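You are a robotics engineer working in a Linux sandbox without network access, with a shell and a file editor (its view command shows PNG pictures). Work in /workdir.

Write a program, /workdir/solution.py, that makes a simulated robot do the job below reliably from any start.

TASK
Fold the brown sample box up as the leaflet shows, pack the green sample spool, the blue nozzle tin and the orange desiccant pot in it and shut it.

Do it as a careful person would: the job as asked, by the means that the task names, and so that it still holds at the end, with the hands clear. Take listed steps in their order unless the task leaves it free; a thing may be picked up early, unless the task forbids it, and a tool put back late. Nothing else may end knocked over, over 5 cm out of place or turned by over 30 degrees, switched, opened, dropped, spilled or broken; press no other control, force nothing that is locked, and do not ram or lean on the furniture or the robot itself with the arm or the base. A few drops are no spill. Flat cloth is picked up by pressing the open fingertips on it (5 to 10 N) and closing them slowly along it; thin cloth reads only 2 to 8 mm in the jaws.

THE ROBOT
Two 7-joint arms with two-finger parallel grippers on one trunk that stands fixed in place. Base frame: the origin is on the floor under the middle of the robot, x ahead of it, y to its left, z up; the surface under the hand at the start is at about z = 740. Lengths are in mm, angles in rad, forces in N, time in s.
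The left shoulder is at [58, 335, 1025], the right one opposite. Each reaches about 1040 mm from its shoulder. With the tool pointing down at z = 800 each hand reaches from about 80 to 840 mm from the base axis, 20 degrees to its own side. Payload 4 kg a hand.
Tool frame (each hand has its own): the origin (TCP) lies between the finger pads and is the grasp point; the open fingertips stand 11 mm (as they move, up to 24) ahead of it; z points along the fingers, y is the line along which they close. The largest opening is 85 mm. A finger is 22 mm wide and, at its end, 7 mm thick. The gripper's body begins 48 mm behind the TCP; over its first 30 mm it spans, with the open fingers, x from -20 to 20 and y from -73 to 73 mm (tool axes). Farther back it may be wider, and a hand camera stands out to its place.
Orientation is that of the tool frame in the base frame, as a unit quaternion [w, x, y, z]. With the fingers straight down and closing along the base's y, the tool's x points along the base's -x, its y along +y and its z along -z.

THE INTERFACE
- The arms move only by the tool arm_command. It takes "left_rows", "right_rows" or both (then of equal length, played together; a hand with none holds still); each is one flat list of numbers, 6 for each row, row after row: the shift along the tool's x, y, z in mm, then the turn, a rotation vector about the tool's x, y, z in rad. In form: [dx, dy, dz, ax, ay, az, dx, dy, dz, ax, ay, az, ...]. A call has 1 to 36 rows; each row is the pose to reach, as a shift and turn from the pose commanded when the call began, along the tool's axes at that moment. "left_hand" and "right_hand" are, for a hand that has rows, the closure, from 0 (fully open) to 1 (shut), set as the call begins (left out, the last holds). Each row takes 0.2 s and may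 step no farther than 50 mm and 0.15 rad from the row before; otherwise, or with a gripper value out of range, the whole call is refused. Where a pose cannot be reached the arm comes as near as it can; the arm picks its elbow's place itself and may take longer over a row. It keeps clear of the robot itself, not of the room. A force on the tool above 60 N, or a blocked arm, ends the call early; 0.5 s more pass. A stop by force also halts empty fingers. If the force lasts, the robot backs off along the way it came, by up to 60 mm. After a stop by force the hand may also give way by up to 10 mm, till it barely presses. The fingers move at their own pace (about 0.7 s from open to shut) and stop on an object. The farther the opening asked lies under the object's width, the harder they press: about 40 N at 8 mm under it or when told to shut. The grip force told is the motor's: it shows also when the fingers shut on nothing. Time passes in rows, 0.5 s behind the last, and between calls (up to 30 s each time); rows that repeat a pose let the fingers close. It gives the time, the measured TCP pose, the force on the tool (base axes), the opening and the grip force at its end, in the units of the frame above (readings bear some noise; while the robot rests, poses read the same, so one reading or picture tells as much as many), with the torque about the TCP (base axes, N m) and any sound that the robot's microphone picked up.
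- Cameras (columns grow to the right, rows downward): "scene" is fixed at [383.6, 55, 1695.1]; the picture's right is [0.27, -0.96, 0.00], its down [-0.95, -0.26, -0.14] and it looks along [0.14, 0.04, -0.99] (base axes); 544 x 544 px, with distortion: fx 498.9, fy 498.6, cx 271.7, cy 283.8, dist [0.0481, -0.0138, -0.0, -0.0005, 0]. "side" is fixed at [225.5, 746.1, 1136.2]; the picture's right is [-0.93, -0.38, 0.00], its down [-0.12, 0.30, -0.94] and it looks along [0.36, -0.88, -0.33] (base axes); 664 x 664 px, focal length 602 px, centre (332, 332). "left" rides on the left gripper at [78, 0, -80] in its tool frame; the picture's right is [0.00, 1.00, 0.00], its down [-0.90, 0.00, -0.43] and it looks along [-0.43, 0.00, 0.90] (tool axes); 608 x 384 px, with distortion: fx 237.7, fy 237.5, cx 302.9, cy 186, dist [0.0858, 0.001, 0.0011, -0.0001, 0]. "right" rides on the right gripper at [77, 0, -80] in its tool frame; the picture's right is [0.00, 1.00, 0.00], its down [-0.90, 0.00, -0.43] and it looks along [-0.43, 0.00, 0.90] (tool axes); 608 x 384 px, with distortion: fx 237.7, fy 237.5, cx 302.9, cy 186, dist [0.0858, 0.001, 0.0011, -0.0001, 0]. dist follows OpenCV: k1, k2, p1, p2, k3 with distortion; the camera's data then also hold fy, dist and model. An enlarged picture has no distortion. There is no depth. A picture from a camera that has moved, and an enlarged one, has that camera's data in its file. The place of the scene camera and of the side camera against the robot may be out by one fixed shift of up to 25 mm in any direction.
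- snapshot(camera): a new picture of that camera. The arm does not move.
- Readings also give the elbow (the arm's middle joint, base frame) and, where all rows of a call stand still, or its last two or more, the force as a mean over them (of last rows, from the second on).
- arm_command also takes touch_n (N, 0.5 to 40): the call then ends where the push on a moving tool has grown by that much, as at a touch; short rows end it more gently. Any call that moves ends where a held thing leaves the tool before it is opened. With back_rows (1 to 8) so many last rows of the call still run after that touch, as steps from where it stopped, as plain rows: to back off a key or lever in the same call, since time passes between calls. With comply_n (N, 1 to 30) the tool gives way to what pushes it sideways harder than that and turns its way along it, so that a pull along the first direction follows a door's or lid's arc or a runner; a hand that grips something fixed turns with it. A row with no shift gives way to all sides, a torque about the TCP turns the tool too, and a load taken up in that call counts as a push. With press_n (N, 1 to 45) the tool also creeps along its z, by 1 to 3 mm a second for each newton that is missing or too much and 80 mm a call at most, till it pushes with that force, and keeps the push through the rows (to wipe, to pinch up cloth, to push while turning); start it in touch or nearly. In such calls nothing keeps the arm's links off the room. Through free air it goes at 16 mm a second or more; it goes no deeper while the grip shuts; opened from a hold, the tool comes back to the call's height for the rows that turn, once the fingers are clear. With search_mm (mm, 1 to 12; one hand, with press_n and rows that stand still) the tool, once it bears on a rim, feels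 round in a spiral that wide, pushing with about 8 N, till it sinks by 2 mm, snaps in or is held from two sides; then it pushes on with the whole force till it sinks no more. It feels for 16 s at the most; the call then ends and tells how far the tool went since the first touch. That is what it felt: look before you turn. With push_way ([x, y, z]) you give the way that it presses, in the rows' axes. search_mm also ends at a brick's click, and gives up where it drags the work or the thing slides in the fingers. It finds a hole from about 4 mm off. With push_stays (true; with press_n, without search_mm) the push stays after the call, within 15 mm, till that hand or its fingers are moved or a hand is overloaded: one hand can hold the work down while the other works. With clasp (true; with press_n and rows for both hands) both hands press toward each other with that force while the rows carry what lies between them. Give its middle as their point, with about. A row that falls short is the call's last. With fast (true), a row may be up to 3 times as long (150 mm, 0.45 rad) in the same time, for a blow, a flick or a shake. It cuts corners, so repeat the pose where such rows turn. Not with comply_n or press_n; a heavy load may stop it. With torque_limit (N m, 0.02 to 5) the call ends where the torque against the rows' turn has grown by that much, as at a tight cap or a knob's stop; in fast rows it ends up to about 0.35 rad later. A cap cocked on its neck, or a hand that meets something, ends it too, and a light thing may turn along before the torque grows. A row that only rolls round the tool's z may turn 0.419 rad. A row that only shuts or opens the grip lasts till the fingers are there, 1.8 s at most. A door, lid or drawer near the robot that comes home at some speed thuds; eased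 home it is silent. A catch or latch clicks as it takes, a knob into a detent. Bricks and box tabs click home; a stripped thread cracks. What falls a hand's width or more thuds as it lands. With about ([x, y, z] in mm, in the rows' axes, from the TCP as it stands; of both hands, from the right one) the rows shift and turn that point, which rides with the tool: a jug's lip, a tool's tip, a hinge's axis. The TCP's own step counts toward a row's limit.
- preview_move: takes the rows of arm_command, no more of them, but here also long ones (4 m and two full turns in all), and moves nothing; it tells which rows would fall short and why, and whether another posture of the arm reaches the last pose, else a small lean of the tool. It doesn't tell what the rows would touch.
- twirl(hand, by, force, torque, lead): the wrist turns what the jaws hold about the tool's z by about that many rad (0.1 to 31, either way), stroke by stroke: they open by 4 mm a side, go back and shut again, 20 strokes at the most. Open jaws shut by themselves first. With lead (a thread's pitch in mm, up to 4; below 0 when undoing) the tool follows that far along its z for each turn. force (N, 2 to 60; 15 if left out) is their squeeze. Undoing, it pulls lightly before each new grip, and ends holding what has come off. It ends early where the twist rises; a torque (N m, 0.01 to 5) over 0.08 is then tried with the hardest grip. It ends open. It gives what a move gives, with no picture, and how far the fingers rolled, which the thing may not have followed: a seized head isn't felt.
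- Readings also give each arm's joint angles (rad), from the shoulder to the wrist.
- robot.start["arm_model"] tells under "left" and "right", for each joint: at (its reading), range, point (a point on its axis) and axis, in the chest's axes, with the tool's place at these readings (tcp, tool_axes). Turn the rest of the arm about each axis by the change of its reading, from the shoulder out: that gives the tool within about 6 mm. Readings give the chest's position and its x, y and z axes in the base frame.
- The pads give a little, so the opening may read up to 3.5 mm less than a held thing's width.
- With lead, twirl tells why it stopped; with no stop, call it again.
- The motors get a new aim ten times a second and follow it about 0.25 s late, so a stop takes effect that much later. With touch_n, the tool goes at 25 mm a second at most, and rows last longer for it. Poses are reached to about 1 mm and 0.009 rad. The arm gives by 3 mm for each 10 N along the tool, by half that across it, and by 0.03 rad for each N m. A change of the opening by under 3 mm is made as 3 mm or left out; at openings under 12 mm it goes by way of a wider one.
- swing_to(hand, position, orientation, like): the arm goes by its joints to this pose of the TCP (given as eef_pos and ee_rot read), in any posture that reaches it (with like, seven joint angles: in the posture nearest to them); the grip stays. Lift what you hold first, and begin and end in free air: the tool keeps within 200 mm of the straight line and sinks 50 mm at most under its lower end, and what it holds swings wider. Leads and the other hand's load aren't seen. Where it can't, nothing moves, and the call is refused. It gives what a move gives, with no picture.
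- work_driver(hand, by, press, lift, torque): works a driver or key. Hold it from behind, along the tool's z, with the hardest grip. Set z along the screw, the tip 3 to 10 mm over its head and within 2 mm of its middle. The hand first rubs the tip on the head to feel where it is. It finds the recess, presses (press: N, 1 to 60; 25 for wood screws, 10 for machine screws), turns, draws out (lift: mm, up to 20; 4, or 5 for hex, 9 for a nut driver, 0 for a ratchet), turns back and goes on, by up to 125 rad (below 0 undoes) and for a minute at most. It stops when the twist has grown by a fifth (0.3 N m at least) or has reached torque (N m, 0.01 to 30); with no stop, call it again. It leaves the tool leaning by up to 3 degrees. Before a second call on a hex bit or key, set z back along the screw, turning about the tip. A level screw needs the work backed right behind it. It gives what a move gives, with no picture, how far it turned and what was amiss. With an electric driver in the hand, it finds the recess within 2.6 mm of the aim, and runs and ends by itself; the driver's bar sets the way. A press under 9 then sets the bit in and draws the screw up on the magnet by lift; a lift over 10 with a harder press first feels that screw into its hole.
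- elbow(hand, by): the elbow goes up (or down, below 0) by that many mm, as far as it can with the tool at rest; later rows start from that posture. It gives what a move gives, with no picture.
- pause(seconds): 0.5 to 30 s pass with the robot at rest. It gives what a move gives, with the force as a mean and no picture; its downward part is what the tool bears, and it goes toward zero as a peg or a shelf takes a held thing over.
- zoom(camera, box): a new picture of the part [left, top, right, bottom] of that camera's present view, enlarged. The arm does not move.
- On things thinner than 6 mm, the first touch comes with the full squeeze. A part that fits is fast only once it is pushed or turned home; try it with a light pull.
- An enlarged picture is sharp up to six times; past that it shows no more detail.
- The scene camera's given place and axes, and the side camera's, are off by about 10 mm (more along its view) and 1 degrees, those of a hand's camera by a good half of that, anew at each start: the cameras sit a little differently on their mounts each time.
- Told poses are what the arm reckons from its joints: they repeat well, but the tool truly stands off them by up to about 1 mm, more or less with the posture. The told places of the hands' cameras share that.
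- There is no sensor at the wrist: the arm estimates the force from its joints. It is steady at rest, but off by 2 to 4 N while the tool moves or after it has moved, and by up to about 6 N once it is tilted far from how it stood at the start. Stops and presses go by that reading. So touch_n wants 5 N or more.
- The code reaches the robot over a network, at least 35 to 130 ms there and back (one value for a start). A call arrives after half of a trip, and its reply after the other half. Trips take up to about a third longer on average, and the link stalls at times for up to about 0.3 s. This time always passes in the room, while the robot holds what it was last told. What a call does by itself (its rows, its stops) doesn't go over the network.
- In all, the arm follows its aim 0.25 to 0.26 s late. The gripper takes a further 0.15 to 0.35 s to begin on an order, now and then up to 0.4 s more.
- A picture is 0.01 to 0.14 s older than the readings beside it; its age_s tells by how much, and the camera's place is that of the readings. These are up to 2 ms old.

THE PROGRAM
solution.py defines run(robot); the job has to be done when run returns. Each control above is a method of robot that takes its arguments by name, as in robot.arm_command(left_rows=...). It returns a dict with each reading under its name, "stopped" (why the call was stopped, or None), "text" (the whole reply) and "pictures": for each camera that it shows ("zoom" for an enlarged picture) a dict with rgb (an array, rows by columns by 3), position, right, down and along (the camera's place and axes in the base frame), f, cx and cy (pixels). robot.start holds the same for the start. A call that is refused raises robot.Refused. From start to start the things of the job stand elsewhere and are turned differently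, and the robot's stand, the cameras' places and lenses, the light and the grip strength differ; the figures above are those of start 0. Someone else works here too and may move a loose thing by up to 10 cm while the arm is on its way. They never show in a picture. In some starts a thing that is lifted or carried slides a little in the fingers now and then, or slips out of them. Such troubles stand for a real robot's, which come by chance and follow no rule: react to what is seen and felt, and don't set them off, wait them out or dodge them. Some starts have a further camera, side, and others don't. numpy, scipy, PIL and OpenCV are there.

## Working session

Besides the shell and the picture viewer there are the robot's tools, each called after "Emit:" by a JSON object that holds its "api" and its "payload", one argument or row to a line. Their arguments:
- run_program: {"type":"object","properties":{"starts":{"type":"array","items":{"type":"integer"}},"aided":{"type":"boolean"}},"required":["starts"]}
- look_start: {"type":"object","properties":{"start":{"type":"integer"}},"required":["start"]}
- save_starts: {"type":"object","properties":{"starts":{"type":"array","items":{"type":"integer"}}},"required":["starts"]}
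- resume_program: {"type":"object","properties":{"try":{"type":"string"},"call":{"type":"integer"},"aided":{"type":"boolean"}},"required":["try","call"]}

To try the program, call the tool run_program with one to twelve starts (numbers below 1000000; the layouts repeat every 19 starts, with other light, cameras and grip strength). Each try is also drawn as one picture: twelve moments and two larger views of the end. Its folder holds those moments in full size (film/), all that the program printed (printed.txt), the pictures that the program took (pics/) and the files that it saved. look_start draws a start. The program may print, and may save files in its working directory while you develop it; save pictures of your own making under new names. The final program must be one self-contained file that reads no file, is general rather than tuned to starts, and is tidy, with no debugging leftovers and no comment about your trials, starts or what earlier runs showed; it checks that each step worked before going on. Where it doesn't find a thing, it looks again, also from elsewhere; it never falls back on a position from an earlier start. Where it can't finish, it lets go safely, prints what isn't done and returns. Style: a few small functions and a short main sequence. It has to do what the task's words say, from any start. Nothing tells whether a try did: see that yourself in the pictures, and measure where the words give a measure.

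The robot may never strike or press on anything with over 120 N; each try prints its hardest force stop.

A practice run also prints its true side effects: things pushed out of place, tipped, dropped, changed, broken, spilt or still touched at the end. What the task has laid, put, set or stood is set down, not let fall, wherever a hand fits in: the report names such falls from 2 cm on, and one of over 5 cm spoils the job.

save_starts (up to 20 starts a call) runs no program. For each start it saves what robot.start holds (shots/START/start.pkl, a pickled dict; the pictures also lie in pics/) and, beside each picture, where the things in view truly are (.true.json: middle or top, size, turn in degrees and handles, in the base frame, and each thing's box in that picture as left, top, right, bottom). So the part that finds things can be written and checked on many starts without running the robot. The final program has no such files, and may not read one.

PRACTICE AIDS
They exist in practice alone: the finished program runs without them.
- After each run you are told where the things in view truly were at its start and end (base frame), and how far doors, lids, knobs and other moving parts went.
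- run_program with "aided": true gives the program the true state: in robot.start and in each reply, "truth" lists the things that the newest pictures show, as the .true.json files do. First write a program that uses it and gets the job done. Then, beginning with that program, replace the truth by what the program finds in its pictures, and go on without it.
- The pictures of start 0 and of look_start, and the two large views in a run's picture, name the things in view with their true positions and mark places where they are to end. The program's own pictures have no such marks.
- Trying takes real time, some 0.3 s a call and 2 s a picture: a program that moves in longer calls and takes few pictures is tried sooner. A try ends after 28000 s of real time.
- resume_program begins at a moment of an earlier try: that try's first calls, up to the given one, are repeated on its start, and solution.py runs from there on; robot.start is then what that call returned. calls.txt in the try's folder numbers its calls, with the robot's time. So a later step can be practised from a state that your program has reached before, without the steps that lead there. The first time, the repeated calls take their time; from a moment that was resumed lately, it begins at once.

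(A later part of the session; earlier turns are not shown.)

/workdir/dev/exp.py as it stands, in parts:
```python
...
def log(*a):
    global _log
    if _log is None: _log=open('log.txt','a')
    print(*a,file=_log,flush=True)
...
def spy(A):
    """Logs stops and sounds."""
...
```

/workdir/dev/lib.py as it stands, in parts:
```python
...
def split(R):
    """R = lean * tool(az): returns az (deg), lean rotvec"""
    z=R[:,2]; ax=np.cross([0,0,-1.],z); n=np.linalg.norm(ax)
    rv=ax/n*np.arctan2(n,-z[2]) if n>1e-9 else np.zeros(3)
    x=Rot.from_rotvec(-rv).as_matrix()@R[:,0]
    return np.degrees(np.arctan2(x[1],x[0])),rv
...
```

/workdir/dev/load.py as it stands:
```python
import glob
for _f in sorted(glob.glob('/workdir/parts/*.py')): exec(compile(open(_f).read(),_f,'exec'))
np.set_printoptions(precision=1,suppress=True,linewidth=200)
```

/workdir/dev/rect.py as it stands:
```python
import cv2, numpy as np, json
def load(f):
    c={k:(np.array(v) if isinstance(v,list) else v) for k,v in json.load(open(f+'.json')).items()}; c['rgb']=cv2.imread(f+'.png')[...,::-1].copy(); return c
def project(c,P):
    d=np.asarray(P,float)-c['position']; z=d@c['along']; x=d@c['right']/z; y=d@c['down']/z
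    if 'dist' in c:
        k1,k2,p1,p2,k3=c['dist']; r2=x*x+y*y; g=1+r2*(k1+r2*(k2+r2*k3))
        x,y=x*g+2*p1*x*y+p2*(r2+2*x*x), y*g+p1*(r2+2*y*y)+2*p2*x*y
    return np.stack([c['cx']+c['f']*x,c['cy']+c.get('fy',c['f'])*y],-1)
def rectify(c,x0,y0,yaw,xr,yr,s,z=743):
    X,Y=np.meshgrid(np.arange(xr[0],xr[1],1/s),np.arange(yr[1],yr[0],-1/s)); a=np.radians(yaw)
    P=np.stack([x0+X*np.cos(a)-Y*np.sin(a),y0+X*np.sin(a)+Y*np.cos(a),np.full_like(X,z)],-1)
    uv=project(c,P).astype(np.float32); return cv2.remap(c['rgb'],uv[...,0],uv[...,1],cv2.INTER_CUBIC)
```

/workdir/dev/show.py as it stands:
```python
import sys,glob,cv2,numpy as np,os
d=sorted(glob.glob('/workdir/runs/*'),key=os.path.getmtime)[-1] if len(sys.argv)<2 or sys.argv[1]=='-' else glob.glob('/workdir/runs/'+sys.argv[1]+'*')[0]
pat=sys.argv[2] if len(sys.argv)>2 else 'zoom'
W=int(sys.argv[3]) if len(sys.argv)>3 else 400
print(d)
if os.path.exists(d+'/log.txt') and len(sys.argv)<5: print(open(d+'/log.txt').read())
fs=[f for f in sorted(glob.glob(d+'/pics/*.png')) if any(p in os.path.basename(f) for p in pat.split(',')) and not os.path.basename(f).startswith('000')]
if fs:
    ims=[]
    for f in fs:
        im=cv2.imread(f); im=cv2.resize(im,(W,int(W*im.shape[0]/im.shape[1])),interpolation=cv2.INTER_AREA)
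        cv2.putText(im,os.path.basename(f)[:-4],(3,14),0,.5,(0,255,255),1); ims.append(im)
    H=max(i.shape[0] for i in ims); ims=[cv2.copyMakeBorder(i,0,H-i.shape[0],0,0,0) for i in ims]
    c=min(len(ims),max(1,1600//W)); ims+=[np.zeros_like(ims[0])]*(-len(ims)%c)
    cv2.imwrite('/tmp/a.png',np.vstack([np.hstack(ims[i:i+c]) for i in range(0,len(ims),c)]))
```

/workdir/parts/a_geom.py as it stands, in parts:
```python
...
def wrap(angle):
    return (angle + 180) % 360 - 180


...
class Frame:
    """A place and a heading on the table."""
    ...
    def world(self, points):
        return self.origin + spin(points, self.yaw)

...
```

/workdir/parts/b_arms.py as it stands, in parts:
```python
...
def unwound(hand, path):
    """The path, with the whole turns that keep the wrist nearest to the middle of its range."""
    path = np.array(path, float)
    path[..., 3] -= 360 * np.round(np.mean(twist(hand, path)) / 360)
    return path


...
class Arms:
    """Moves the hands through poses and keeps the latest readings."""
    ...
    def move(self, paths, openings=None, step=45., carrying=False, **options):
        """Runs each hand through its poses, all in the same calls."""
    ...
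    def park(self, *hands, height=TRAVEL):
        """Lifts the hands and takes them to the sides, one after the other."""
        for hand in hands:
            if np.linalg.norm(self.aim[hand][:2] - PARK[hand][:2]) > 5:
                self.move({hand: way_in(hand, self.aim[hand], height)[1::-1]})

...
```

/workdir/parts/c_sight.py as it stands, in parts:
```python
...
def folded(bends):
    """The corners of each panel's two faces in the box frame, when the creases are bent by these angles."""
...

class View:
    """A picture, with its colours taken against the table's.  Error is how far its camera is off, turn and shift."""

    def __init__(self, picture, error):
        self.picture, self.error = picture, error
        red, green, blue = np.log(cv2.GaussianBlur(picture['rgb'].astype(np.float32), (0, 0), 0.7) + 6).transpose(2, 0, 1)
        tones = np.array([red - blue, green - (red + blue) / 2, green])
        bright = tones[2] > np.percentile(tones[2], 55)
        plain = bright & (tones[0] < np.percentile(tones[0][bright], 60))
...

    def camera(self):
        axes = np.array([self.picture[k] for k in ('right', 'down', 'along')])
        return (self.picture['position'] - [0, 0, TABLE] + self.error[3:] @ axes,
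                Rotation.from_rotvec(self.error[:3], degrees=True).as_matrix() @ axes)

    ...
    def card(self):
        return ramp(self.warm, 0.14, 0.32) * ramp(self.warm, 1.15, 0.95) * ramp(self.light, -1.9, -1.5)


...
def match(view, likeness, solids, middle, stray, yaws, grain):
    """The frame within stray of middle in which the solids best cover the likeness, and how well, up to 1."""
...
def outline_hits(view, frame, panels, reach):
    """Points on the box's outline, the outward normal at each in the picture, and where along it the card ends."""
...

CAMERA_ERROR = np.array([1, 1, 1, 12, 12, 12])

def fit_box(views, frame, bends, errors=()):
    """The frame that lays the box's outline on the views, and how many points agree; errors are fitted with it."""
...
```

View /tmp/a.png

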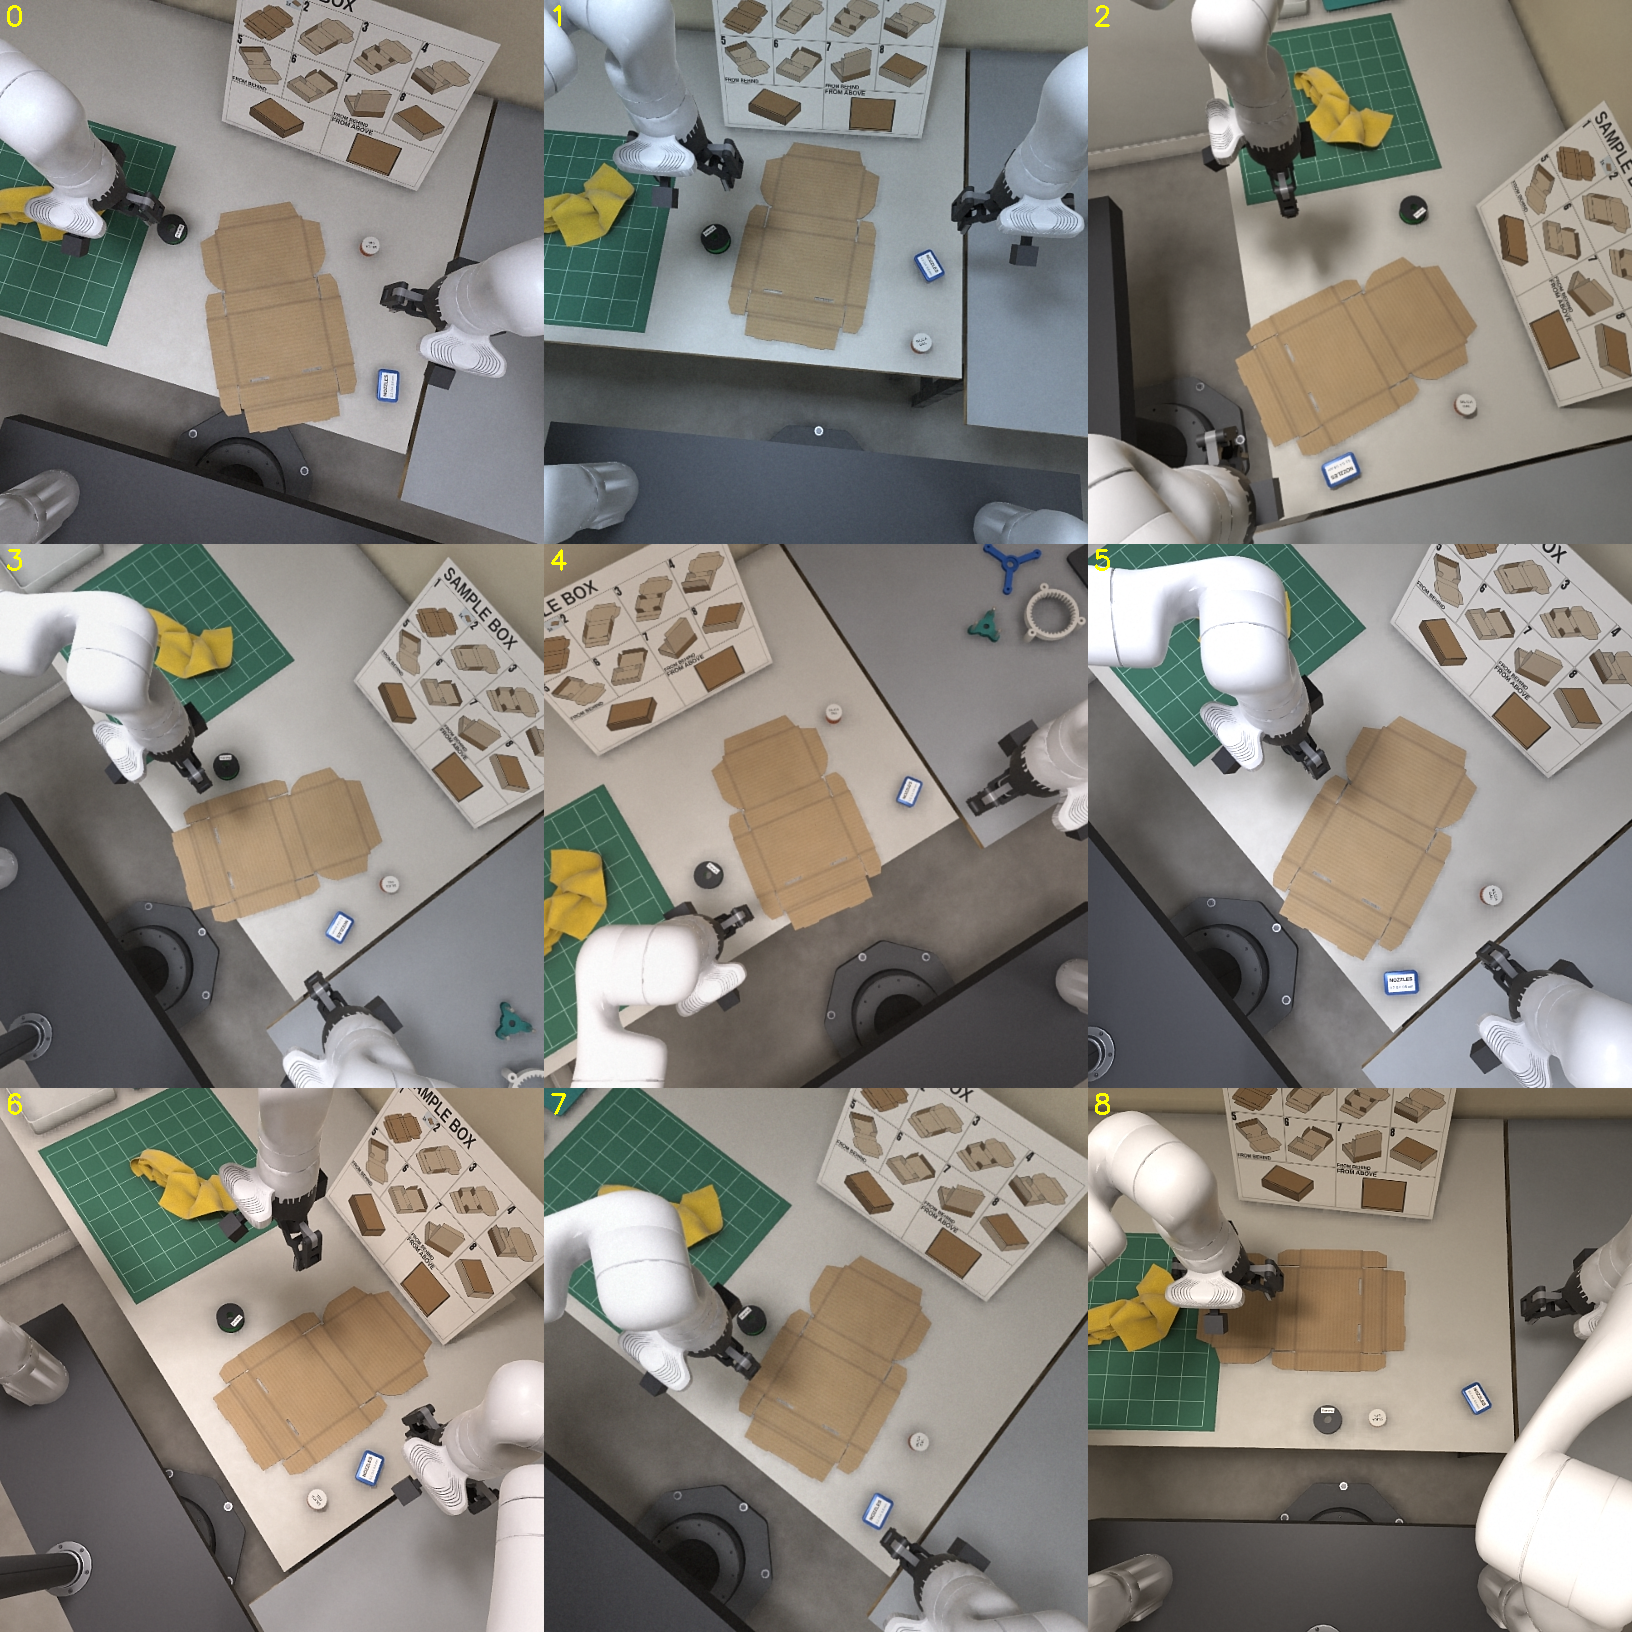

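View /tmp/b.png

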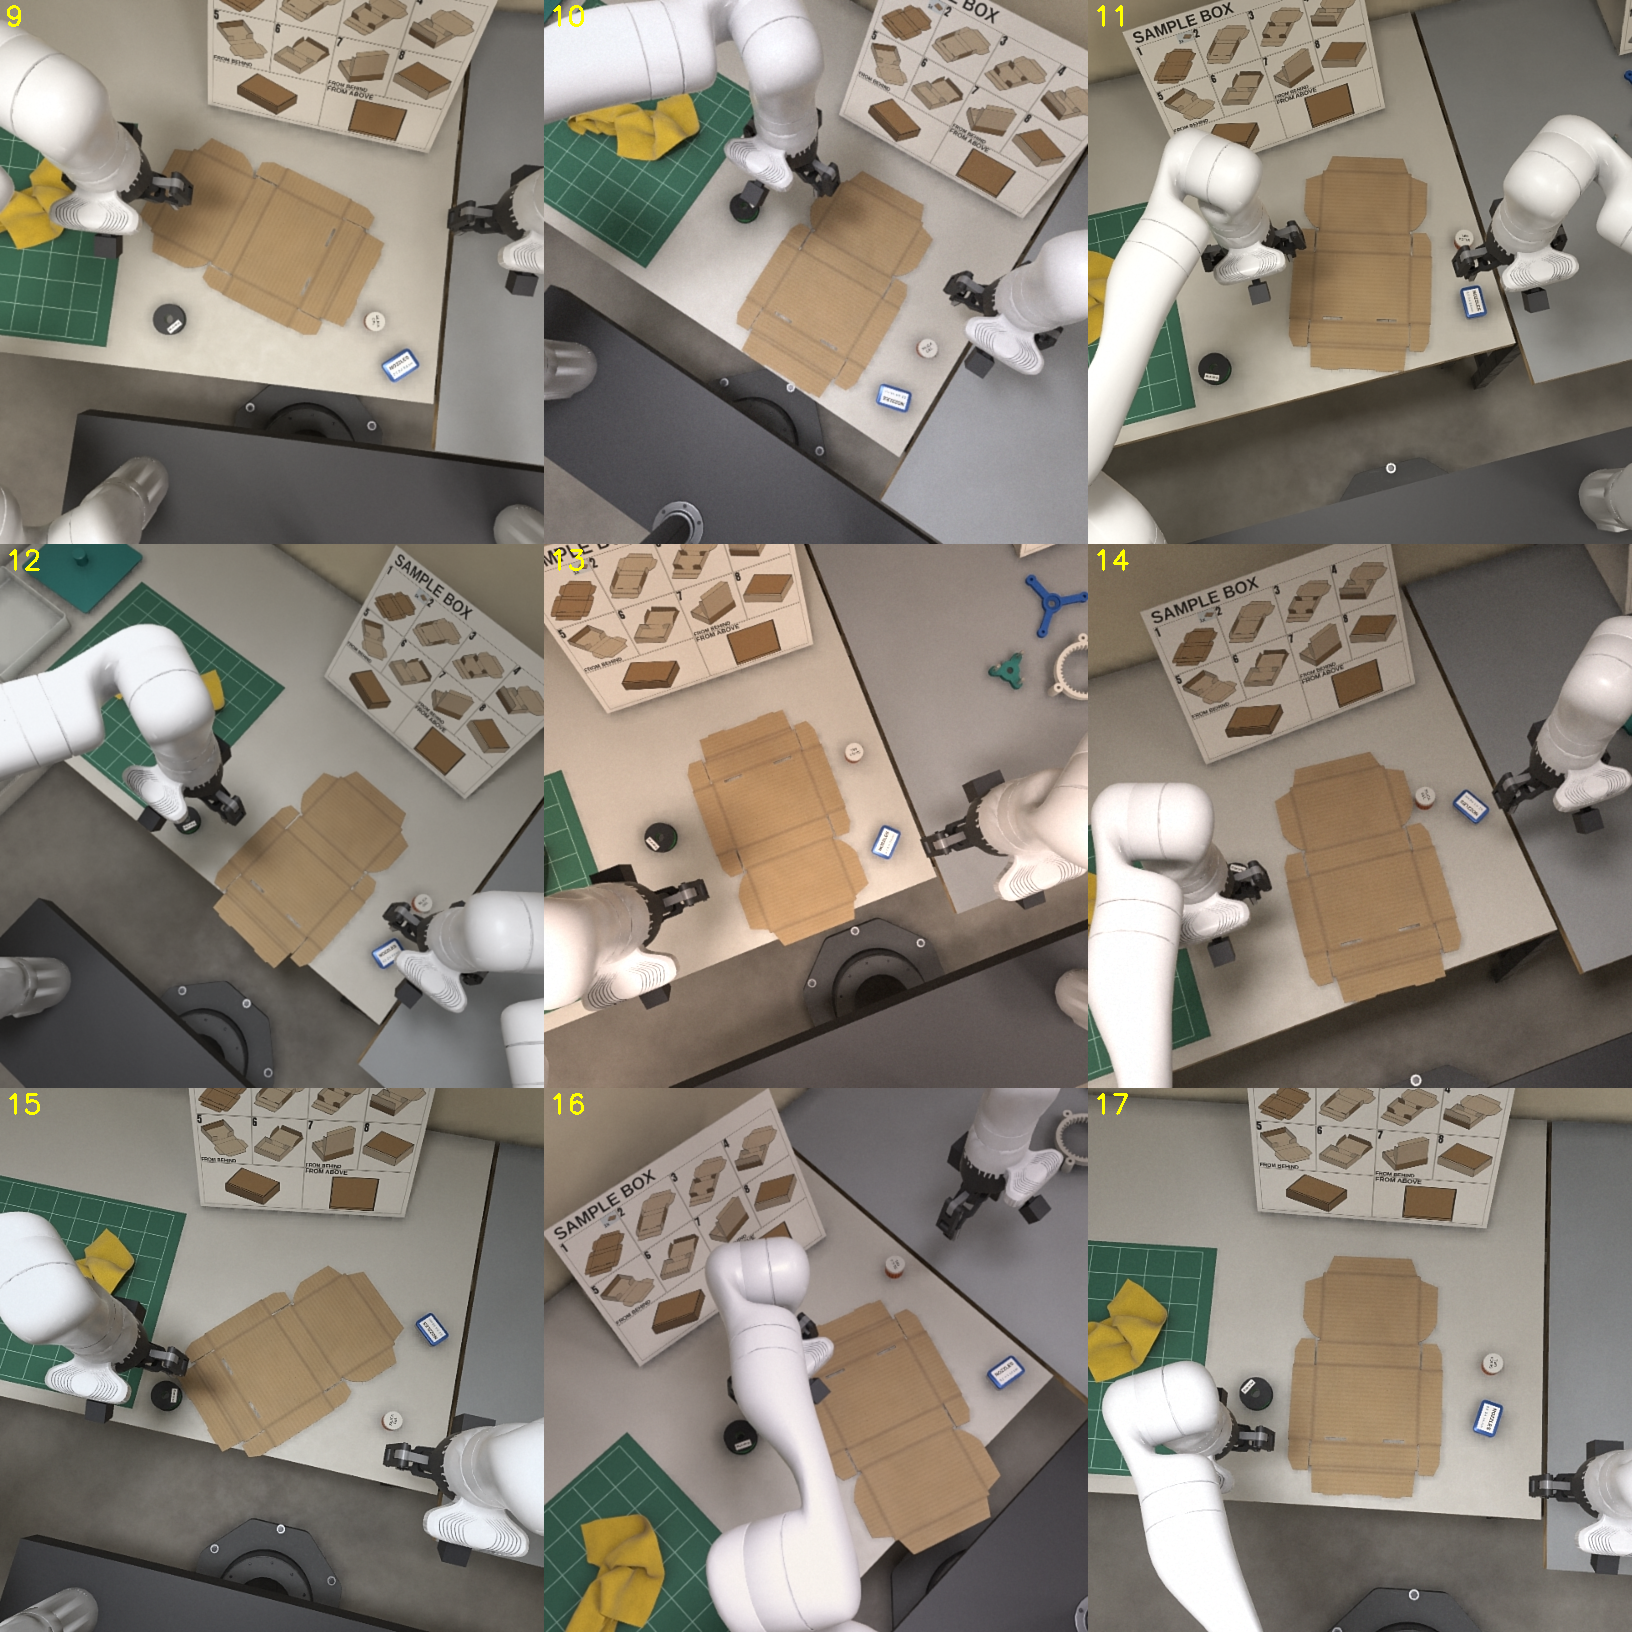

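```bash
cd /workdir && python - <<'E'
import re
s=open('parts/c_sight.py').read()
old=s[s.index('class View:'):s.index('    def camera(self):')]
new='''class Lens:
    """What is learnt about a camera: how far its told place is off, turn and shift, and how it shows the table."""

    def __init__(self):
        self.error, self.white = np.zeros(6), None


class View:
    """A picture, with its colours taken against the table's."""

    def __init__(self, picture, lens):
        self.picture, self.error = picture, lens.error
        red, green, blue = np.log(cv2.GaussianBlur(picture['rgb'].astype(np.float32), (0, 0), 0.7) + 6).transpose(2, 0, 1)
        tones = np.array([red - blue, green - (red + blue) / 2, green])
        if lens.white is None:
            bright = tones[2] > np.percentile(tones[2], 55)
            lens.white = np.median(tones[:, bright & (tones[0] < np.percentile(tones[0][bright], 60))], axis=1)
        self.warm, self.green, self.light = tones - lens.white[:, None, None]

'''
open('parts/c_sight.py','w').write(s.replace(old,new))
E
cat > parts/c_zscene.py <<'E'
# ---------------------------------------------------------------- the scene

class Scene:
    """Where the box and the items are, how the box is folded, and where the table is clear."""

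    def __init__(self, arms):
        self.arms, self.lenses = arms, {camera: Lens() for camera in ('scene', *HANDS)}
        self.box, self.bends, self.items = Frame(520, 0, 0), {}, {}

    def view(self, camera):
        return View(self.arms.robot.snapshot(camera=camera)['pictures'][camera], self.lenses[camera])

    def close_up(self, view, points):
        """An enlarged part of the scene camera's view that shows these points."""
        pixels = view.pixels(points).reshape(-1, 2)
        half = min(np.ptp(pixels, axis=0).max() / 2 + 18, len(view.warm) / 2 - 1)
        middle = np.clip((pixels.min(0) + pixels.max(0)) / 2, half, len(view.warm) - half)
        reply = self.arms.robot.zoom(camera='scene', box=np.r_[middle - half, middle + half].astype(int).tolist())
        return View(reply['pictures']['zoom'], self.lenses['scene'])

    def hand_views(self, hand):
        """Pictures of the blank from two opposite sides, which cancel the hand camera's errors."""
        toward = self.box.world([0, 55, 0])[:2] - SHOULDER[hand][:2]
        spot = SHOULDER[hand][:2] + toward * min(1, 580 / np.linalg.norm(toward))
        poses = [unwound(hand, np.r_[spot, 260, self.box.yaw + heading, 0, 0]) for heading in (0, 180)]
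        for pose in sorted(poses, key=lambda pose: abs(pose[3] - self.arms.aim[hand][3])):
            self.arms.move({hand: [pose] * 2}, {hand: 85})
            yield self.view(hand)
        self.arms.park(hand)
E
cat > solution.py <<'E'
import sys; sys.path.insert(0,'/workdir/dev')
from exp import *
def run(robot):
    A=spy(Arms(robot)); A.park(*HANDS); S=Scene(A)
    v=S.view('scene'); P=folded({})
    S.box,sc=match(v,v.card(),[(c,1) for c in P.values()],np.array([520,0.]),300,range(-180,180,4),6)
    z=S.close_up(v,S.box.world(np.concatenate(list(P.values()),1)))
    for h in HANDS: list(S.hand_views(h))
    log(A.reading['clock'])
E
python -c "
import sys; sys.path.insert(0,'dev'); import solution"
```

```text
(no output)
```

Emit:
{"api": "run_program", "payload": {
  "starts": [19,20,21],
  "aided": true
}}

```text
start 19: the program ran to its end; ended at 29 s after 16 calls; force stops 0; side effects: none; picture: runs/063_start19/film.png
truly, at the start (base frame, mm): brown sample box middle [439.0, 18.0, 741.0], turned -63.0 degrees; green sample spool middle [587.0, 281.0, 752.0], turned -4.0 degrees; brown sample box inside top [440.0, 19.0, 743.0], turned -63.0 degrees; blue nozzle tin middle [418.0, -199.0, 750.0], turned 10.0 degrees; orange desiccant pot middle [666.0, -98.0, 754.0], turned 102.0 degrees; brown sample box left lid wing middle [550.0, 189.0, 741.0], turned to 0.0 degrees (shut 90.0, open 0.0); brown sample box left back ear middle [468.0, 158.0, 741.0], turned to 0.0 degrees (shut 90.0, open 0.0); brown sample box lid flap middle [666.0, 132.0, 741.0], turned to 0.0 degrees (shut 90.0, open 0.0); brown sample box right front ear middle [408.0, -123.0, 741.0], turned to -0.0 degrees (shut 90.0, open 0.0); brown sample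 box right side middle [489.0, -82.0, 741.0], turned to 0.0 degrees (shut 90.0, open 0.0); brown sample box lid middle [594.0, 96.0, 741.0], turned to -0.0 degrees (shut 90.0, open 0.0); brown sample box right back ear middle [569.0, -42.0, 741.0], turned to 0.0 degrees (shut 90.0, open 0.0); brown sample box back wall middle [519.0, 58.0, 741.0], turned to -0.0 degrees (shut 90.0, open 0.0); brown sample box left side middle [388.0, 118.0, 741.0], turned to 0.0 degrees (shut 90.0, open 0.0); yellow cloth middle [562.0, 529.0, 758.0], its own corners [[491.0, 600.0, 743.0], [561.0, 522.0, 743.0], [687.0, 484.0, 743.0], [494.0, 516.0, 743.0]], 25% lying open; brown sample box front wall middle [358.0, -23.0, 741.0], turned to -0.0 degrees (shut 90.0, open 0.0)
truly, at the end (base frame, mm): brown sample box middle [439.0, 18.0, 741.0], turned -63.0 degrees; green sample spool middle [587.0, 281.0, 752.0], turned -4.0 degrees; brown sample box inside top [440.0, 19.0, 743.0], turned -63.0 degrees; blue nozzle tin middle [418.0, -199.0, 750.0], turned 10.0 degrees; orange desiccant pot middle [666.0, -98.0, 754.0], turned 102.0 degrees; yellow cloth middle [562.0, 529.0, 758.0], its own corners [[491.0, 600.0, 743.0], [561.0, 522.0, 743.0], [687.0, 484.0, 743.0], [494.0, 516.0, 743.0]], 25% lying open; brown sample box left back ear middle [468.0, 158.0, 741.0], turned to 0.0 degrees (shut 90.0, open 0.0); brown sample box right front ear middle [408.0, -123.0, 741.0], turned to -0.0 degrees (shut 90.0, open 0.0); brown sample box left side middle [388.0, 118.0, 741.0], turned to 0.0 degrees (shut 90.0, open 0.0); brown sample box left lid wing middle [550.0, 189.0, 741.0], turned to 0.0 degrees (shut 90.0, open 0.0); planet carrier middle [619.0, -546.0, 758.0], turned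 -81.0 degrees; brown sample box left front ear middle [307.0, 77.0, 741.0], turned to -0.0 degrees (shut 90.0, open 0.0); ring gear middle [579.0, -672.0, 754.0], turned -108.0 degrees; brown sample box right side middle [489.0, -82.0, 741.0], turned to 0.0 degrees (shut 90.0, open 0.0); brown sample box inner wall middle [316.0, -44.0, 741.0], turned to -0.0 degrees (shut 90.0, open 0.0); brown sample box wall top middle [337.0, -33.0, 741.0], turned to -0.0 degrees (shut 90.0, open 0.0)
truly, parts that move: brown sample box left lid wing turns from 90 (shut) to 0 (open) degrees: 0 at the start, 0 to 0 on the way, 0 at the end; brown sample box left back ear turns from 90 (shut) to 0 (open) degrees: 0 at the start, 0 to 0 on the way, 0 at the end; brown sample box lid flap turns from 90 (shut) to 0 (open) degrees: 0 at the start, 0 to 0 on the way, 0 at the end; brown sample box right front ear turns from 90 (shut) to 0 (open) degrees: -0 at the start, -0 to -0 on the way, -0 at the end; brown sample box right side turns from 90 (shut) to 0 (open) degrees: 0 at the start, 0 to 0 on the way, 0 at the end; brown sample box lid turns from 90 (shut) to 0 (open) degrees: -0 at the start, -0 to -0 on the way, -0 at the end; brown sample box right back ear turns from 90 (shut) to 0 (open) degrees: 0 at the start, 0 to 0 on the way, 0 at the end; brown sample box back wall turns from 90 (shut) to 0 (open) degrees: -0 at the start, -0 to -0 on the way, -0 at the end

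start 20: the program ran to its end; ended at 29 s after 16 calls; force stops 0; side effects: none; picture: runs/063_start20/film.png
truly, at the start (base frame, mm): brown sample box middle [498.0, 44.0, 741.0], turned -94.0 degrees; green sample spool middle [534.0, 223.0, 752.0], turned 136.0 degrees; brown sample box inside top [499.0, 44.0, 743.0], turned -94.0 degrees; blue nozzle tin middle [514.0, -197.0, 750.0], turned -149.0 degrees; orange desiccant pot middle [360.0, -187.0, 754.0], turned -66.0 degrees; brown sample box left side middle [506.0, 156.0, 741.0], turned to 0.0 degrees (shut 90.0, open 0.0); brown sample box left front ear middle [415.0, 163.0, 741.0], turned to -0.0 degrees (shut 90.0, open 0.0); brown sample box left back ear middle [595.0, 149.0, 741.0], turned to 0.0 degrees (shut 90.0, open 0.0); brown sample box front wall middle [408.0, 51.0, 741.0], turned to -0.0 degrees (shut 90.0, open 0.0); brown sample box wall top middle [384.0, 53.0, 741.0], turned to -0.0 degrees (shut 90.0, open 0.0); brown sample box back wall middle [587.0, 37.0, 741.0], turned to -0.0 degrees (shut 90.0, open 0.0); brown sample box left lid wing middle [682.0, 133.0, 741.0], turned to 0.0 degrees (shut 90.0, open 0.0); brown sample box inner wall middle [361.0, 55.0, 741.0], turned to 0.0 degrees (shut 90.0, open 0.0); brown sample box right side middle [489.0, -68.0, 741.0], turned to 0.0 degrees (shut 90.0, open 0.0); brown sample box right back ear middle [578.0, -74.0, 741.0], turned to 0.0 degrees (shut 90.0, open 0.0); brown sample box right front ear middle [398.0, -60.0, 741.0], turned to -0.0 degrees (shut 90.0, open 0.0)
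truly, at the end (base frame, mm): brown sample box middle [498.0, 44.0, 741.0], turned -94.0 degrees; green sample spool middle [534.0, 223.0, 752.0], turned 136.0 degrees; brown sample box inside top [499.0, 44.0, 743.0], turned -94.0 degrees; blue nozzle tin middle [514.0, -197.0, 750.0], turned -149.0 degrees; orange desiccant pot middle [360.0, -187.0, 754.0], turned -66.0 degrees; yellow cloth middle [562.0, 529.0, 758.0], its own corners [[491.0, 600.0, 743.0], [561.0, 522.0, 743.0], [687.0, 484.0, 743.0], [494.0, 516.0, 743.0]], 25% lying open; brown sample box left front ear middle [415.0, 163.0, 741.0], turned to -0.0 degrees (shut 90.0, open 0.0); brown sample box left side middle [506.0, 156.0, 741.0], turned to 0.0 degrees (shut 90.0, open 0.0); planet carrier middle [619.0, -546.0, 758.0], turned -81.0 degrees; ring gear middle [579.0, -672.0, 754.0], turned -108.0 degrees; brown sample box right front ear middle [398.0, -60.0, 741.0], turned to -0.0 degrees (shut 90.0, open 0.0); brown sample box inner wall middle [361.0, 55.0, 741.0], turned to 0.0 degrees (shut 90.0, open 0.0); brown sample box wall top middle [384.0, 53.0, 741.0], turned to -0.0 degrees (shut 90.0, open 0.0); brown sample box left back ear middle [595.0, 149.0, 741.0], turned to 0.0 degrees (shut 90.0, open 0.0); brown sample box front wall middle [408.0, 51.0, 741.0], turned to -0.0 degrees (shut 90.0, open 0.0); brown sample box right side middle [489.0, -68.0, 741.0], turned to 0.0 degrees (shut 90.0, open 0.0)
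truly, parts that move: brown sample box left side turns from 90 (shut) to 0 (open) degrees: 0 at the start, 0 to 0 on the way, 0 at the end; brown sample box left front ear turns from 90 (shut) to 0 (open) degrees: -0 at the start, -0 to -0 on the way, -0 at the end; brown sample box left back ear turns from 90 (shut) to 0 (open) degrees: 0 at the start, 0 to 0 on the way, 0 at the end; brown sample box front wall turns from 90 (shut) to 0 (open) degrees: -0 at the start, -0 to -0 on the way, -0 at the end; brown sample box wall top turns from 90 (shut) to 0 (open) degrees: -0 at the start, -0 to -0 on the way, -0 at the end; brown sample box back wall turns from 90 (shut) to 0 (open) degrees: -0 at the start, -0 to -0 on the way, -0 at the end; brown sample box left lid wing turns from 90 (shut) to 0 (open) degrees: 0 at the start, 0 to 0 on the way, 0 at the end; brown sample box inner wall turns from 90 (shut) to 0 (open) degrees: 0 at the start, 0 to 0 on the way, 0 at the end

start 21: the program ran to its end; ended at 31 s after 16 calls; force stops 0; side effects: none; picture: runs/063_start21/film.png
truly, at the start (base frame, mm): brown sample box middle [543.0, 23.0, 741.0], turned -74.0 degrees; green sample spool middle [767.0, 289.0, 752.0], turned 30.0 degrees; brown sample box inside top [545.0, 24.0, 743.0], turned -74.0 degrees; blue nozzle tin middle [521.0, -162.0, 750.0], turned -169.0 degrees; orange desiccant pot middle [755.0, -107.0, 754.0], turned -13.0 degrees; brown sample box right front ear middle [485.0, -109.0, 741.0], turned to -0.0 degrees (shut 90.0, open 0.0); brown sample box left front ear middle [425.0, 106.0, 741.0], turned to -0.0 degrees (shut 90.0, open 0.0); brown sample box left side middle [513.0, 131.0, 741.0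], turned to 0.0 degrees (shut 90.0, open 0.0); brown sample box right side middle [573.0, -85.0, 741.0], turned to 0.0 degrees (shut 90.0, open 0.0); brown sample box left back ear middle [599.0, 155.0, 741.0], turned to 0.0 degrees (shut 90.0, open 0.0); brown sample box front wall middle [457.0, -1.0, 741.0], turned to -0.0 degrees (shut 90.0, open 0.0); brown sample box wall top middle [434.0, -7.0, 741.0], turned to -0.0 degrees (shut 90.0, open 0.0); brown sample box inner wall middle [411.0, -14.0, 741.0], turned to -0.0 degrees (shut 90.0, open 0.0); brown sample box right back ear middle [659.0, -61.0, 741.0], turned to 0.0 degrees (shut 90.0, open 0.0); brown sample box back wall middle [630.0, 47.0, 741.0], turned to -0.0 degrees (shut 90.0, open 0.0); brown sample box left lid wing middle [686.0, 169.0, 741.0], turned to 0.0 degrees (shut 90.0, open 0.0)
truly, at the end (base frame, mm): brown sample box middle [543.0, 23.0, 741.0], turned -74.0 degrees; green sample spool middle [767.0, 289.0, 752.0], turned 30.0 degrees; brown sample box inside top [545.0, 24.0, 743.0], turned -74.0 degrees; blue nozzle tin middle [521.0, -162.0, 750.0], turned -169.0 degrees; orange desiccant pot middle [755.0, -107.0, 754.0], turned -13.0 degrees; brown sample box left front ear middle [425.0, 106.0, 741.0], turned to -0.0 degrees (shut 90.0, open 0.0); brown sample box left side middle [513.0, 131.0, 741.0], turned to 0.0 degrees (shut 90.0, open 0.0); brown sample box right front ear middle [485.0, -109.0, 741.0], turned to -0.0 degrees (shut 90.0, open 0.0); brown sample box left back ear middle [599.0, 155.0, 741.0], turned to 0.0 degrees (shut 90.0, open 0.0); yellow cloth middle [662.0, 579.0, 758.0], its own corners [[591.0, 650.0, 743.0], [661.0, 572.0, 743.0],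 [787.0, 534.0, 743.0], [594.0, 566.0, 743.0]], 25% lying open; planet carrier middle [719.0, -496.0, 758.0], turned -81.0 degrees; brown sample box right side middle [573.0, -85.0, 741.0], turned to 0.0 degrees (shut 90.0, open 0.0); brown sample box inner wall middle [411.0, -14.0, 741.0], turned to -0.0 degrees (shut 90.0, open 0.0); brown sample box wall top middle [434.0, -7.0, 741.0], turned to -0.0 degrees (shut 90.0, open 0.0); brown sample box left lid wing middle [686.0, 169.0, 741.0], turned to 0.0 degrees (shut 90.0, open 0.0)
truly, parts that move: brown sample box right front ear turns from 90 (shut) to 0 (open) degrees: -0 at the start, -0 to -0 on the way, -0 at the end; brown sample box left front ear turns from 90 (shut) to 0 (open) degrees: -0 at the start, -0 to -0 on the way, -0 at the end; brown sample box left side turns from 90 (shut) to 0 (open) degrees: 0 at the start, 0 to 0 on the way, 0 at the end; brown sample box right side turns from 90 (shut) to 0 (open) degrees: 0 at the start, 0 to 0 on the way, 0 at the end; brown sample box left back ear turns from 90 (shut) to 0 (open) degrees: 0 at the start, 0 to 0 on the way, 0 at the end; brown sample box front wall turns from 90 (shut) to 0 (open) degrees: -0 at the start, -0 to -0 on the way, -0 at the end; brown sample box wall top turns from 90 (shut) to 0 (open) degrees: -0 at the start, -0 to -0 on the way, -0 at the end; brown sample box inner wall turns from 90 (shut) to 0 (open) degrees: -0 at the start, -0 to -0 on the way, -0 at the end
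```

```bash
cd /workdir && ls runs/063_start19/pics; python dev/show.py 063_start20 scene,zoom,left,right 530 x
```

```text
000_left.json
000_left.png
000_right.json
000_right.png
000_scene.json
000_scene.png
000_side.json
000_side.png
003_scene.json
003_scene.png
004_zoom.json
004_zoom.png
006_left.json
006_left.png
010_left.json
010_left.png
014_right.json
014_right.png
018_right.json
018_right.png
/workdir/runs/063_start20
```

View /tmp/a.png

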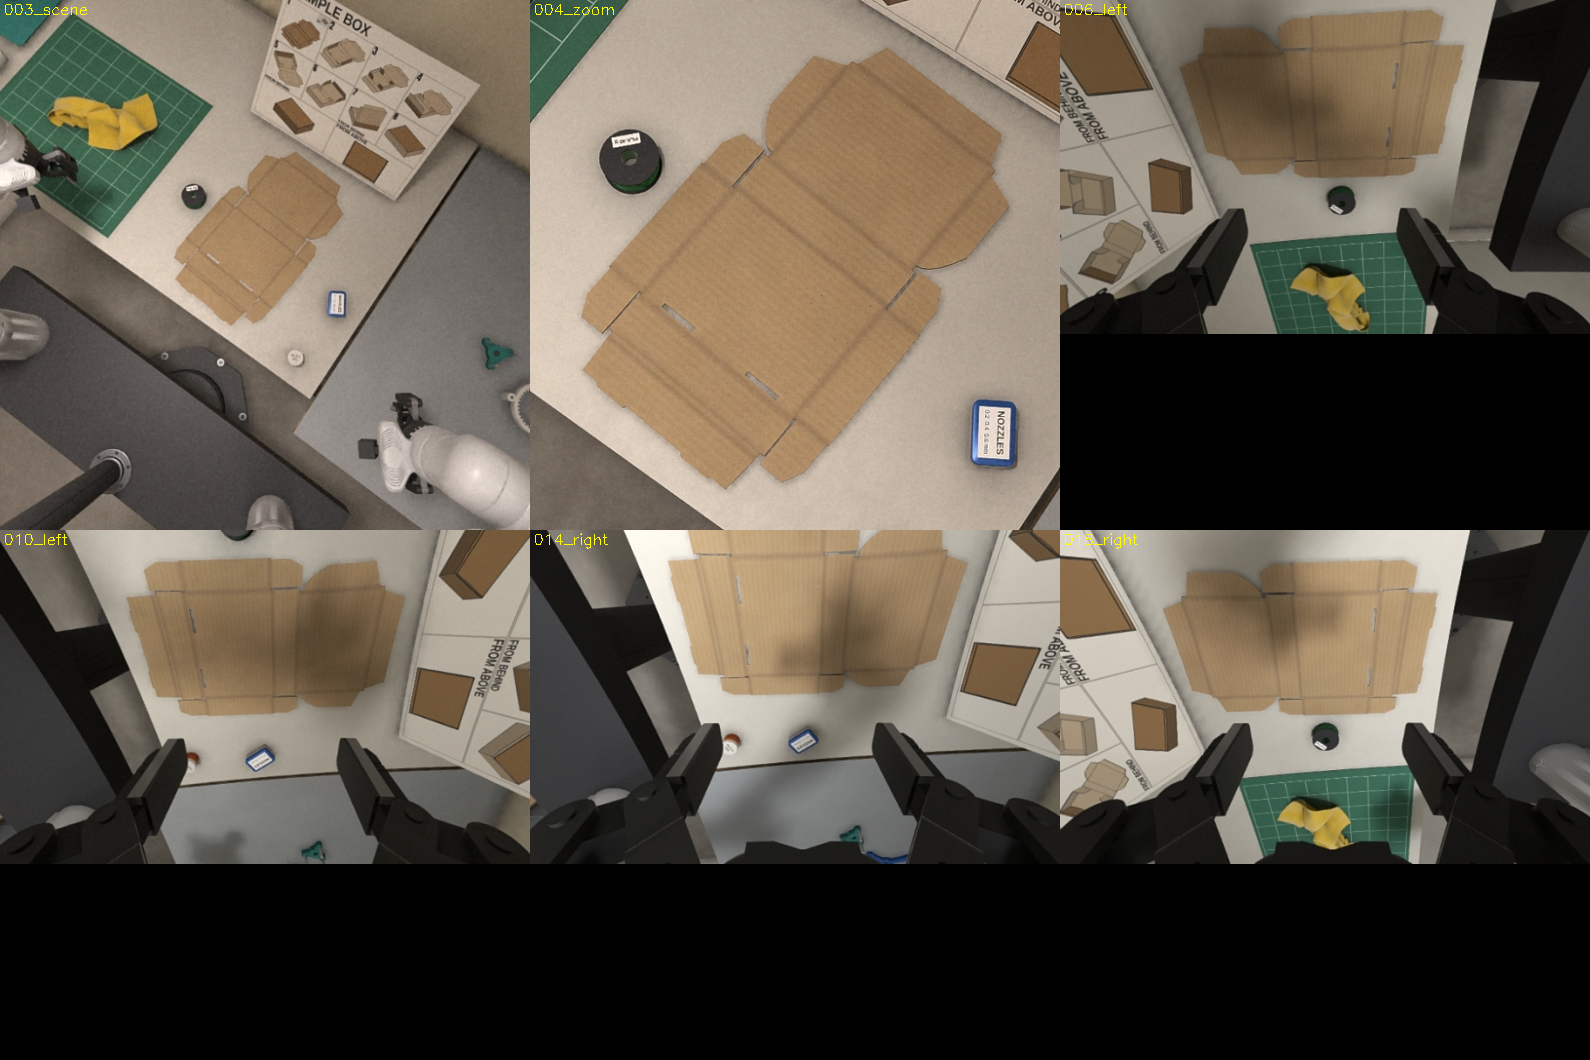

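```bash
cd /workdir && cat > dev/replay.py <<'E'
from exp import *
import rect,glob,json,os,time
def true_things(j):
    j%=19
    return {t['name']:t for c in ('scene','left','right','side') for k in (j,j+19) for t in (json.load(open(f'/workdir/shots/{k}/pics/000_{c}.true.json'))['things'] if os.path.exists(f'/workdir/shots/{k}/pics/000_{c}.true.json') else [])}
def pics(run): return [(f[:-4].split('_')[-1],rect.load(f[:-4])) for f in sorted(glob.glob(run+'/pics/*.png')) if not os.path.basename(f).startswith('000')]
def diff(F,t): return np.r_[F.origin[:2]-t['centre'][:2],wrap(F.yaw-t['yaw'])]
E
cat > /tmp/t.py <<'E'
import sys; sys.path.insert(0,'/workdir/dev')
from replay import *
for run in sorted(glob.glob('/workdir/runs/06[3-9]*')):
    j=int(run.split('start')[1]); b=true_things(j)['brown sample box']; t=time.time()
    L={c:Lens() for c in ('scene',*HANDS)}; L['zoom']=L['scene']
    V=[View(p,L[c]) for c,p in pics(run)[:6]]
    sol=[(c,1) for c in folded({}).values()]
    F,sc=match(V[0],V[0].card(),sol,np.array([520,0.]),300,range(-180,180,4),6)
    F,n0=fit_box([V[1]],F,{})
    G,s2=match(V[2],V[2].card(),sol,F.origin,60,F.yaw+np.arange(-3,4),4)
    L['scene'].error[3:]=V[0].camera()[1]@(G.origin-F.origin)
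    H,n=fit_box(V[1:],G,{},[L[c].error for c in ('scene',*HANDS)])
    print(j,f'{sc:.2f} {s2:.2f}',diff(F,b),diff(G,b),diff(H,b),n0,n,[int(fit_box([v],H,{})[1]) for v in V],*[L[c].error for c in ('scene',*HANDS)],f'{time.time()-t:.1f}')
    print('   ',*[diff(fit_box([v],H,{})[0],b) for v in V])
E
python /tmp/t.py
```

```text
19 0.88 0.88 [-9.7 -2.1 -0.8] [-1.7 -6.1  0.2] [ 0.  -1.2  0.4] 212 950 [248, 226, 196, 218, 219, 211] [ 0.1  0.9  1.1 17.9 -9.   5.5] [ 0.5  0.8 -0.1  2.3  0.   4.3] [ 0.1 -0.3  0.7 -5.2 -4.1  2.5] 0.9
    [-0.8 -0.9  0.4] [ 0.  -1.2  0.4] [-0.5  0.6  0. ] [-0.4 -0.4  0.2] [ 0.6 -2.5  0.7] [ 0.2 -1.7  0.5]
20 0.88 0.90 [-3.9  8.  -0.2] [ 0.1  8.  -0.2] [-0.4  4.6 -5.2] 76 1194 [272, 254, 251, 252, 190, 249] [ -0.3  -0.9  -4.9 -15.6   8.4  -8.7] [-0.2  2.3 -4.6  8.5 -3.1 -3.4] [ 0.6  1.7 -4.3  3.6  3.6 -2. ] 0.9
    [-0.5  5.5 -5.2] [-0.4  4.6 -5.2] [-0.   4.7 -5.2] [-0.   4.7 -5.1] [-0.8  4.2 -5.2] [-0.8  4.4 -5.2]
21 0.91 0.80 [ 9.1 -2.1 -0.7] [-2.9  1.9  0.3] [-1.1  0.7 -0.5] 210 954 [242, 240, 167, 232, 172, 210] [  1.   -0.5   0.2 -15.4 -10.1   1.4] [  0.3   0.5  -0.4   4.3  -2.8 -11.6] [ 0.9 -0.6 -0.3 -1.1 -4.4  6.9] 0.9
    [-1.7  1.1 -0.6] [-1.1  0.7 -0.5] [-1.5 -0.3 -0.4] [-1.3 -0.3 -0.3] [-0.9  1.7 -0.7] [-0.4  1.5 -0.7]
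```

```bash
cd /workdir && python - <<'E'
s=open('parts/c_zscene.py').read()
old=s[s.index('    def hand_views'):]
new='''    def hand_views(self, hand):
        """Pictures of the blank from two places and from opposite sides, which tell the hand camera's errors."""
        toward = self.box.world([0, 90, 0])[:2] - SHOULDER[hand][:2]
        spot = SHOULDER[hand][:2] + toward * min(1, 580 / np.linalg.norm(toward))
        now = self.arms.aim[hand][3]
        poses = sorted((unwound(hand, np.r_[spot, 260, self.box.yaw + heading, 0, 0]) for heading in (0, 180)),
                       key=lambda pose: abs(pose[3] - now))
        for pose in [poses[0] - [170, 0, 0, 0, 0, 0]] + poses:
            self.arms.move({hand: [pose] * 3}, {hand: 85})
            yield self.view(hand)
        self.arms.park(hand)
'''
open('parts/c_zscene.py','w').write(s.replace(old,new))
s=open('parts/c_sight.py').read()
old=s[s.index('CAMERA_ERROR ='):]
new='''CAMERA_ERROR = np.array([1, 1, 1, 12, 12, 12])      # how far a camera is usually off


def fit_box(views, frame, bends, errors=()):
    """The frame that lays the box's outline on the views, and how many points agree; errors are fitted with it."""
    panels = folded(bends)

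    def misses(guess):
        for error, values in zip(errors, guess[3:].reshape(-1, 6)):
            error[:] = values
        return np.concatenate([np.sum(view.pixels(Frame(*guess[:3]).world(points)) * normals, 1) - ends
                               for view, (points, normals, ends) in zip(views, hits)])

    def costs(guess):
        miss = misses(guess)
        return np.r_[miss / np.hypot(1, 4 * miss / reach) ** 0.75, (guess[:3] - start) / 50,
                     3 * (guess[3:].reshape(-1, 6) / CAMERA_ERROR).ravel()]

    start = np.r_[frame.origin[:2], frame.yaw]
    guess = np.concatenate([start, *errors])
    for reach in (12, 8, 5, 3, 2) if errors else (8, 4, 2):
        hits = [outline_hits(view, Frame(*guess[:3]), panels, reach) for view in views]
        guess = least_squares(costs, guess).x
    return Frame(*guess[:3]), np.sum(abs(misses(guess)) < 1)
'''
open('parts/c_sight.py','w').write(s.replace(old,new))
E
python /tmp/t.py
```

```text
19 0.88 0.87 [-9.1 -1.9 -0.8] [-1.1 -5.9  0.2] [ 0.2 -0.7 -0.2] 195 916 [232, 225, 193, 178, 210, 212] [-0.2  0.   0.7  4.4 -4.1  5.1] [ 0.1  0.7 -0.6  0.6  3.2  4.9] [-0.2 -0.   0.2 -4.4 -2.3  2.3] 1.9
    [-0.4 -0.1 -0.3] [ 0.1 -0.6 -0.2] [-0.9  1.2 -0.5] [-0.5  0.6 -0.5] [ 0.7 -1.9  0. ] [ 0.3 -1.1 -0.1]
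20 0.88 0.90 [-2.5  8.6 -0.3] [ 1.5  8.6 -0.3] [-0.   0.6 -0.6] 112 1004 [267, 251, 248, 249, 176, 246] [-0.  -0.2 -0.3  4.3  2.7 -9.6] [-0.2  0.3 -0.4  1.9 -3.5 -3.5] [ 0.2 -0.3 -0.2 -4.7  4.7 -3. ] 1.7
    [-0.   1.5 -0.6] [-0.   0.6 -0.6] [ 0.1  0.5 -0.6] [ 0.1  0.3 -0.5] [-5.4  4.9 -0.6] [-0.4  0.8 -0.6]
21 0.91 0.79 [ 9.4 -2.  -0.6] [-2.6  2.   1.4] [-0.6  0.5 -0.3] 198 911 [242, 239, 166, 225, 171, 210] [ 0.4  0.3  0.3 -2.6 -0.5  1. ] [ -0.1   0.3  -0.3   2.5   0.2 -11.7] [ 0.5 -0.4 -0.2  0.5 -1.1  7.3] 2.4
    [-1.   1.1 -0.4] [-0.6  0.5 -0.4] [-0.7 -0.1 -0.2] [-0.5 -0.5 -0.1] [-0.8  1.8 -0.6] [-0.2  1.8 -0.6]
```

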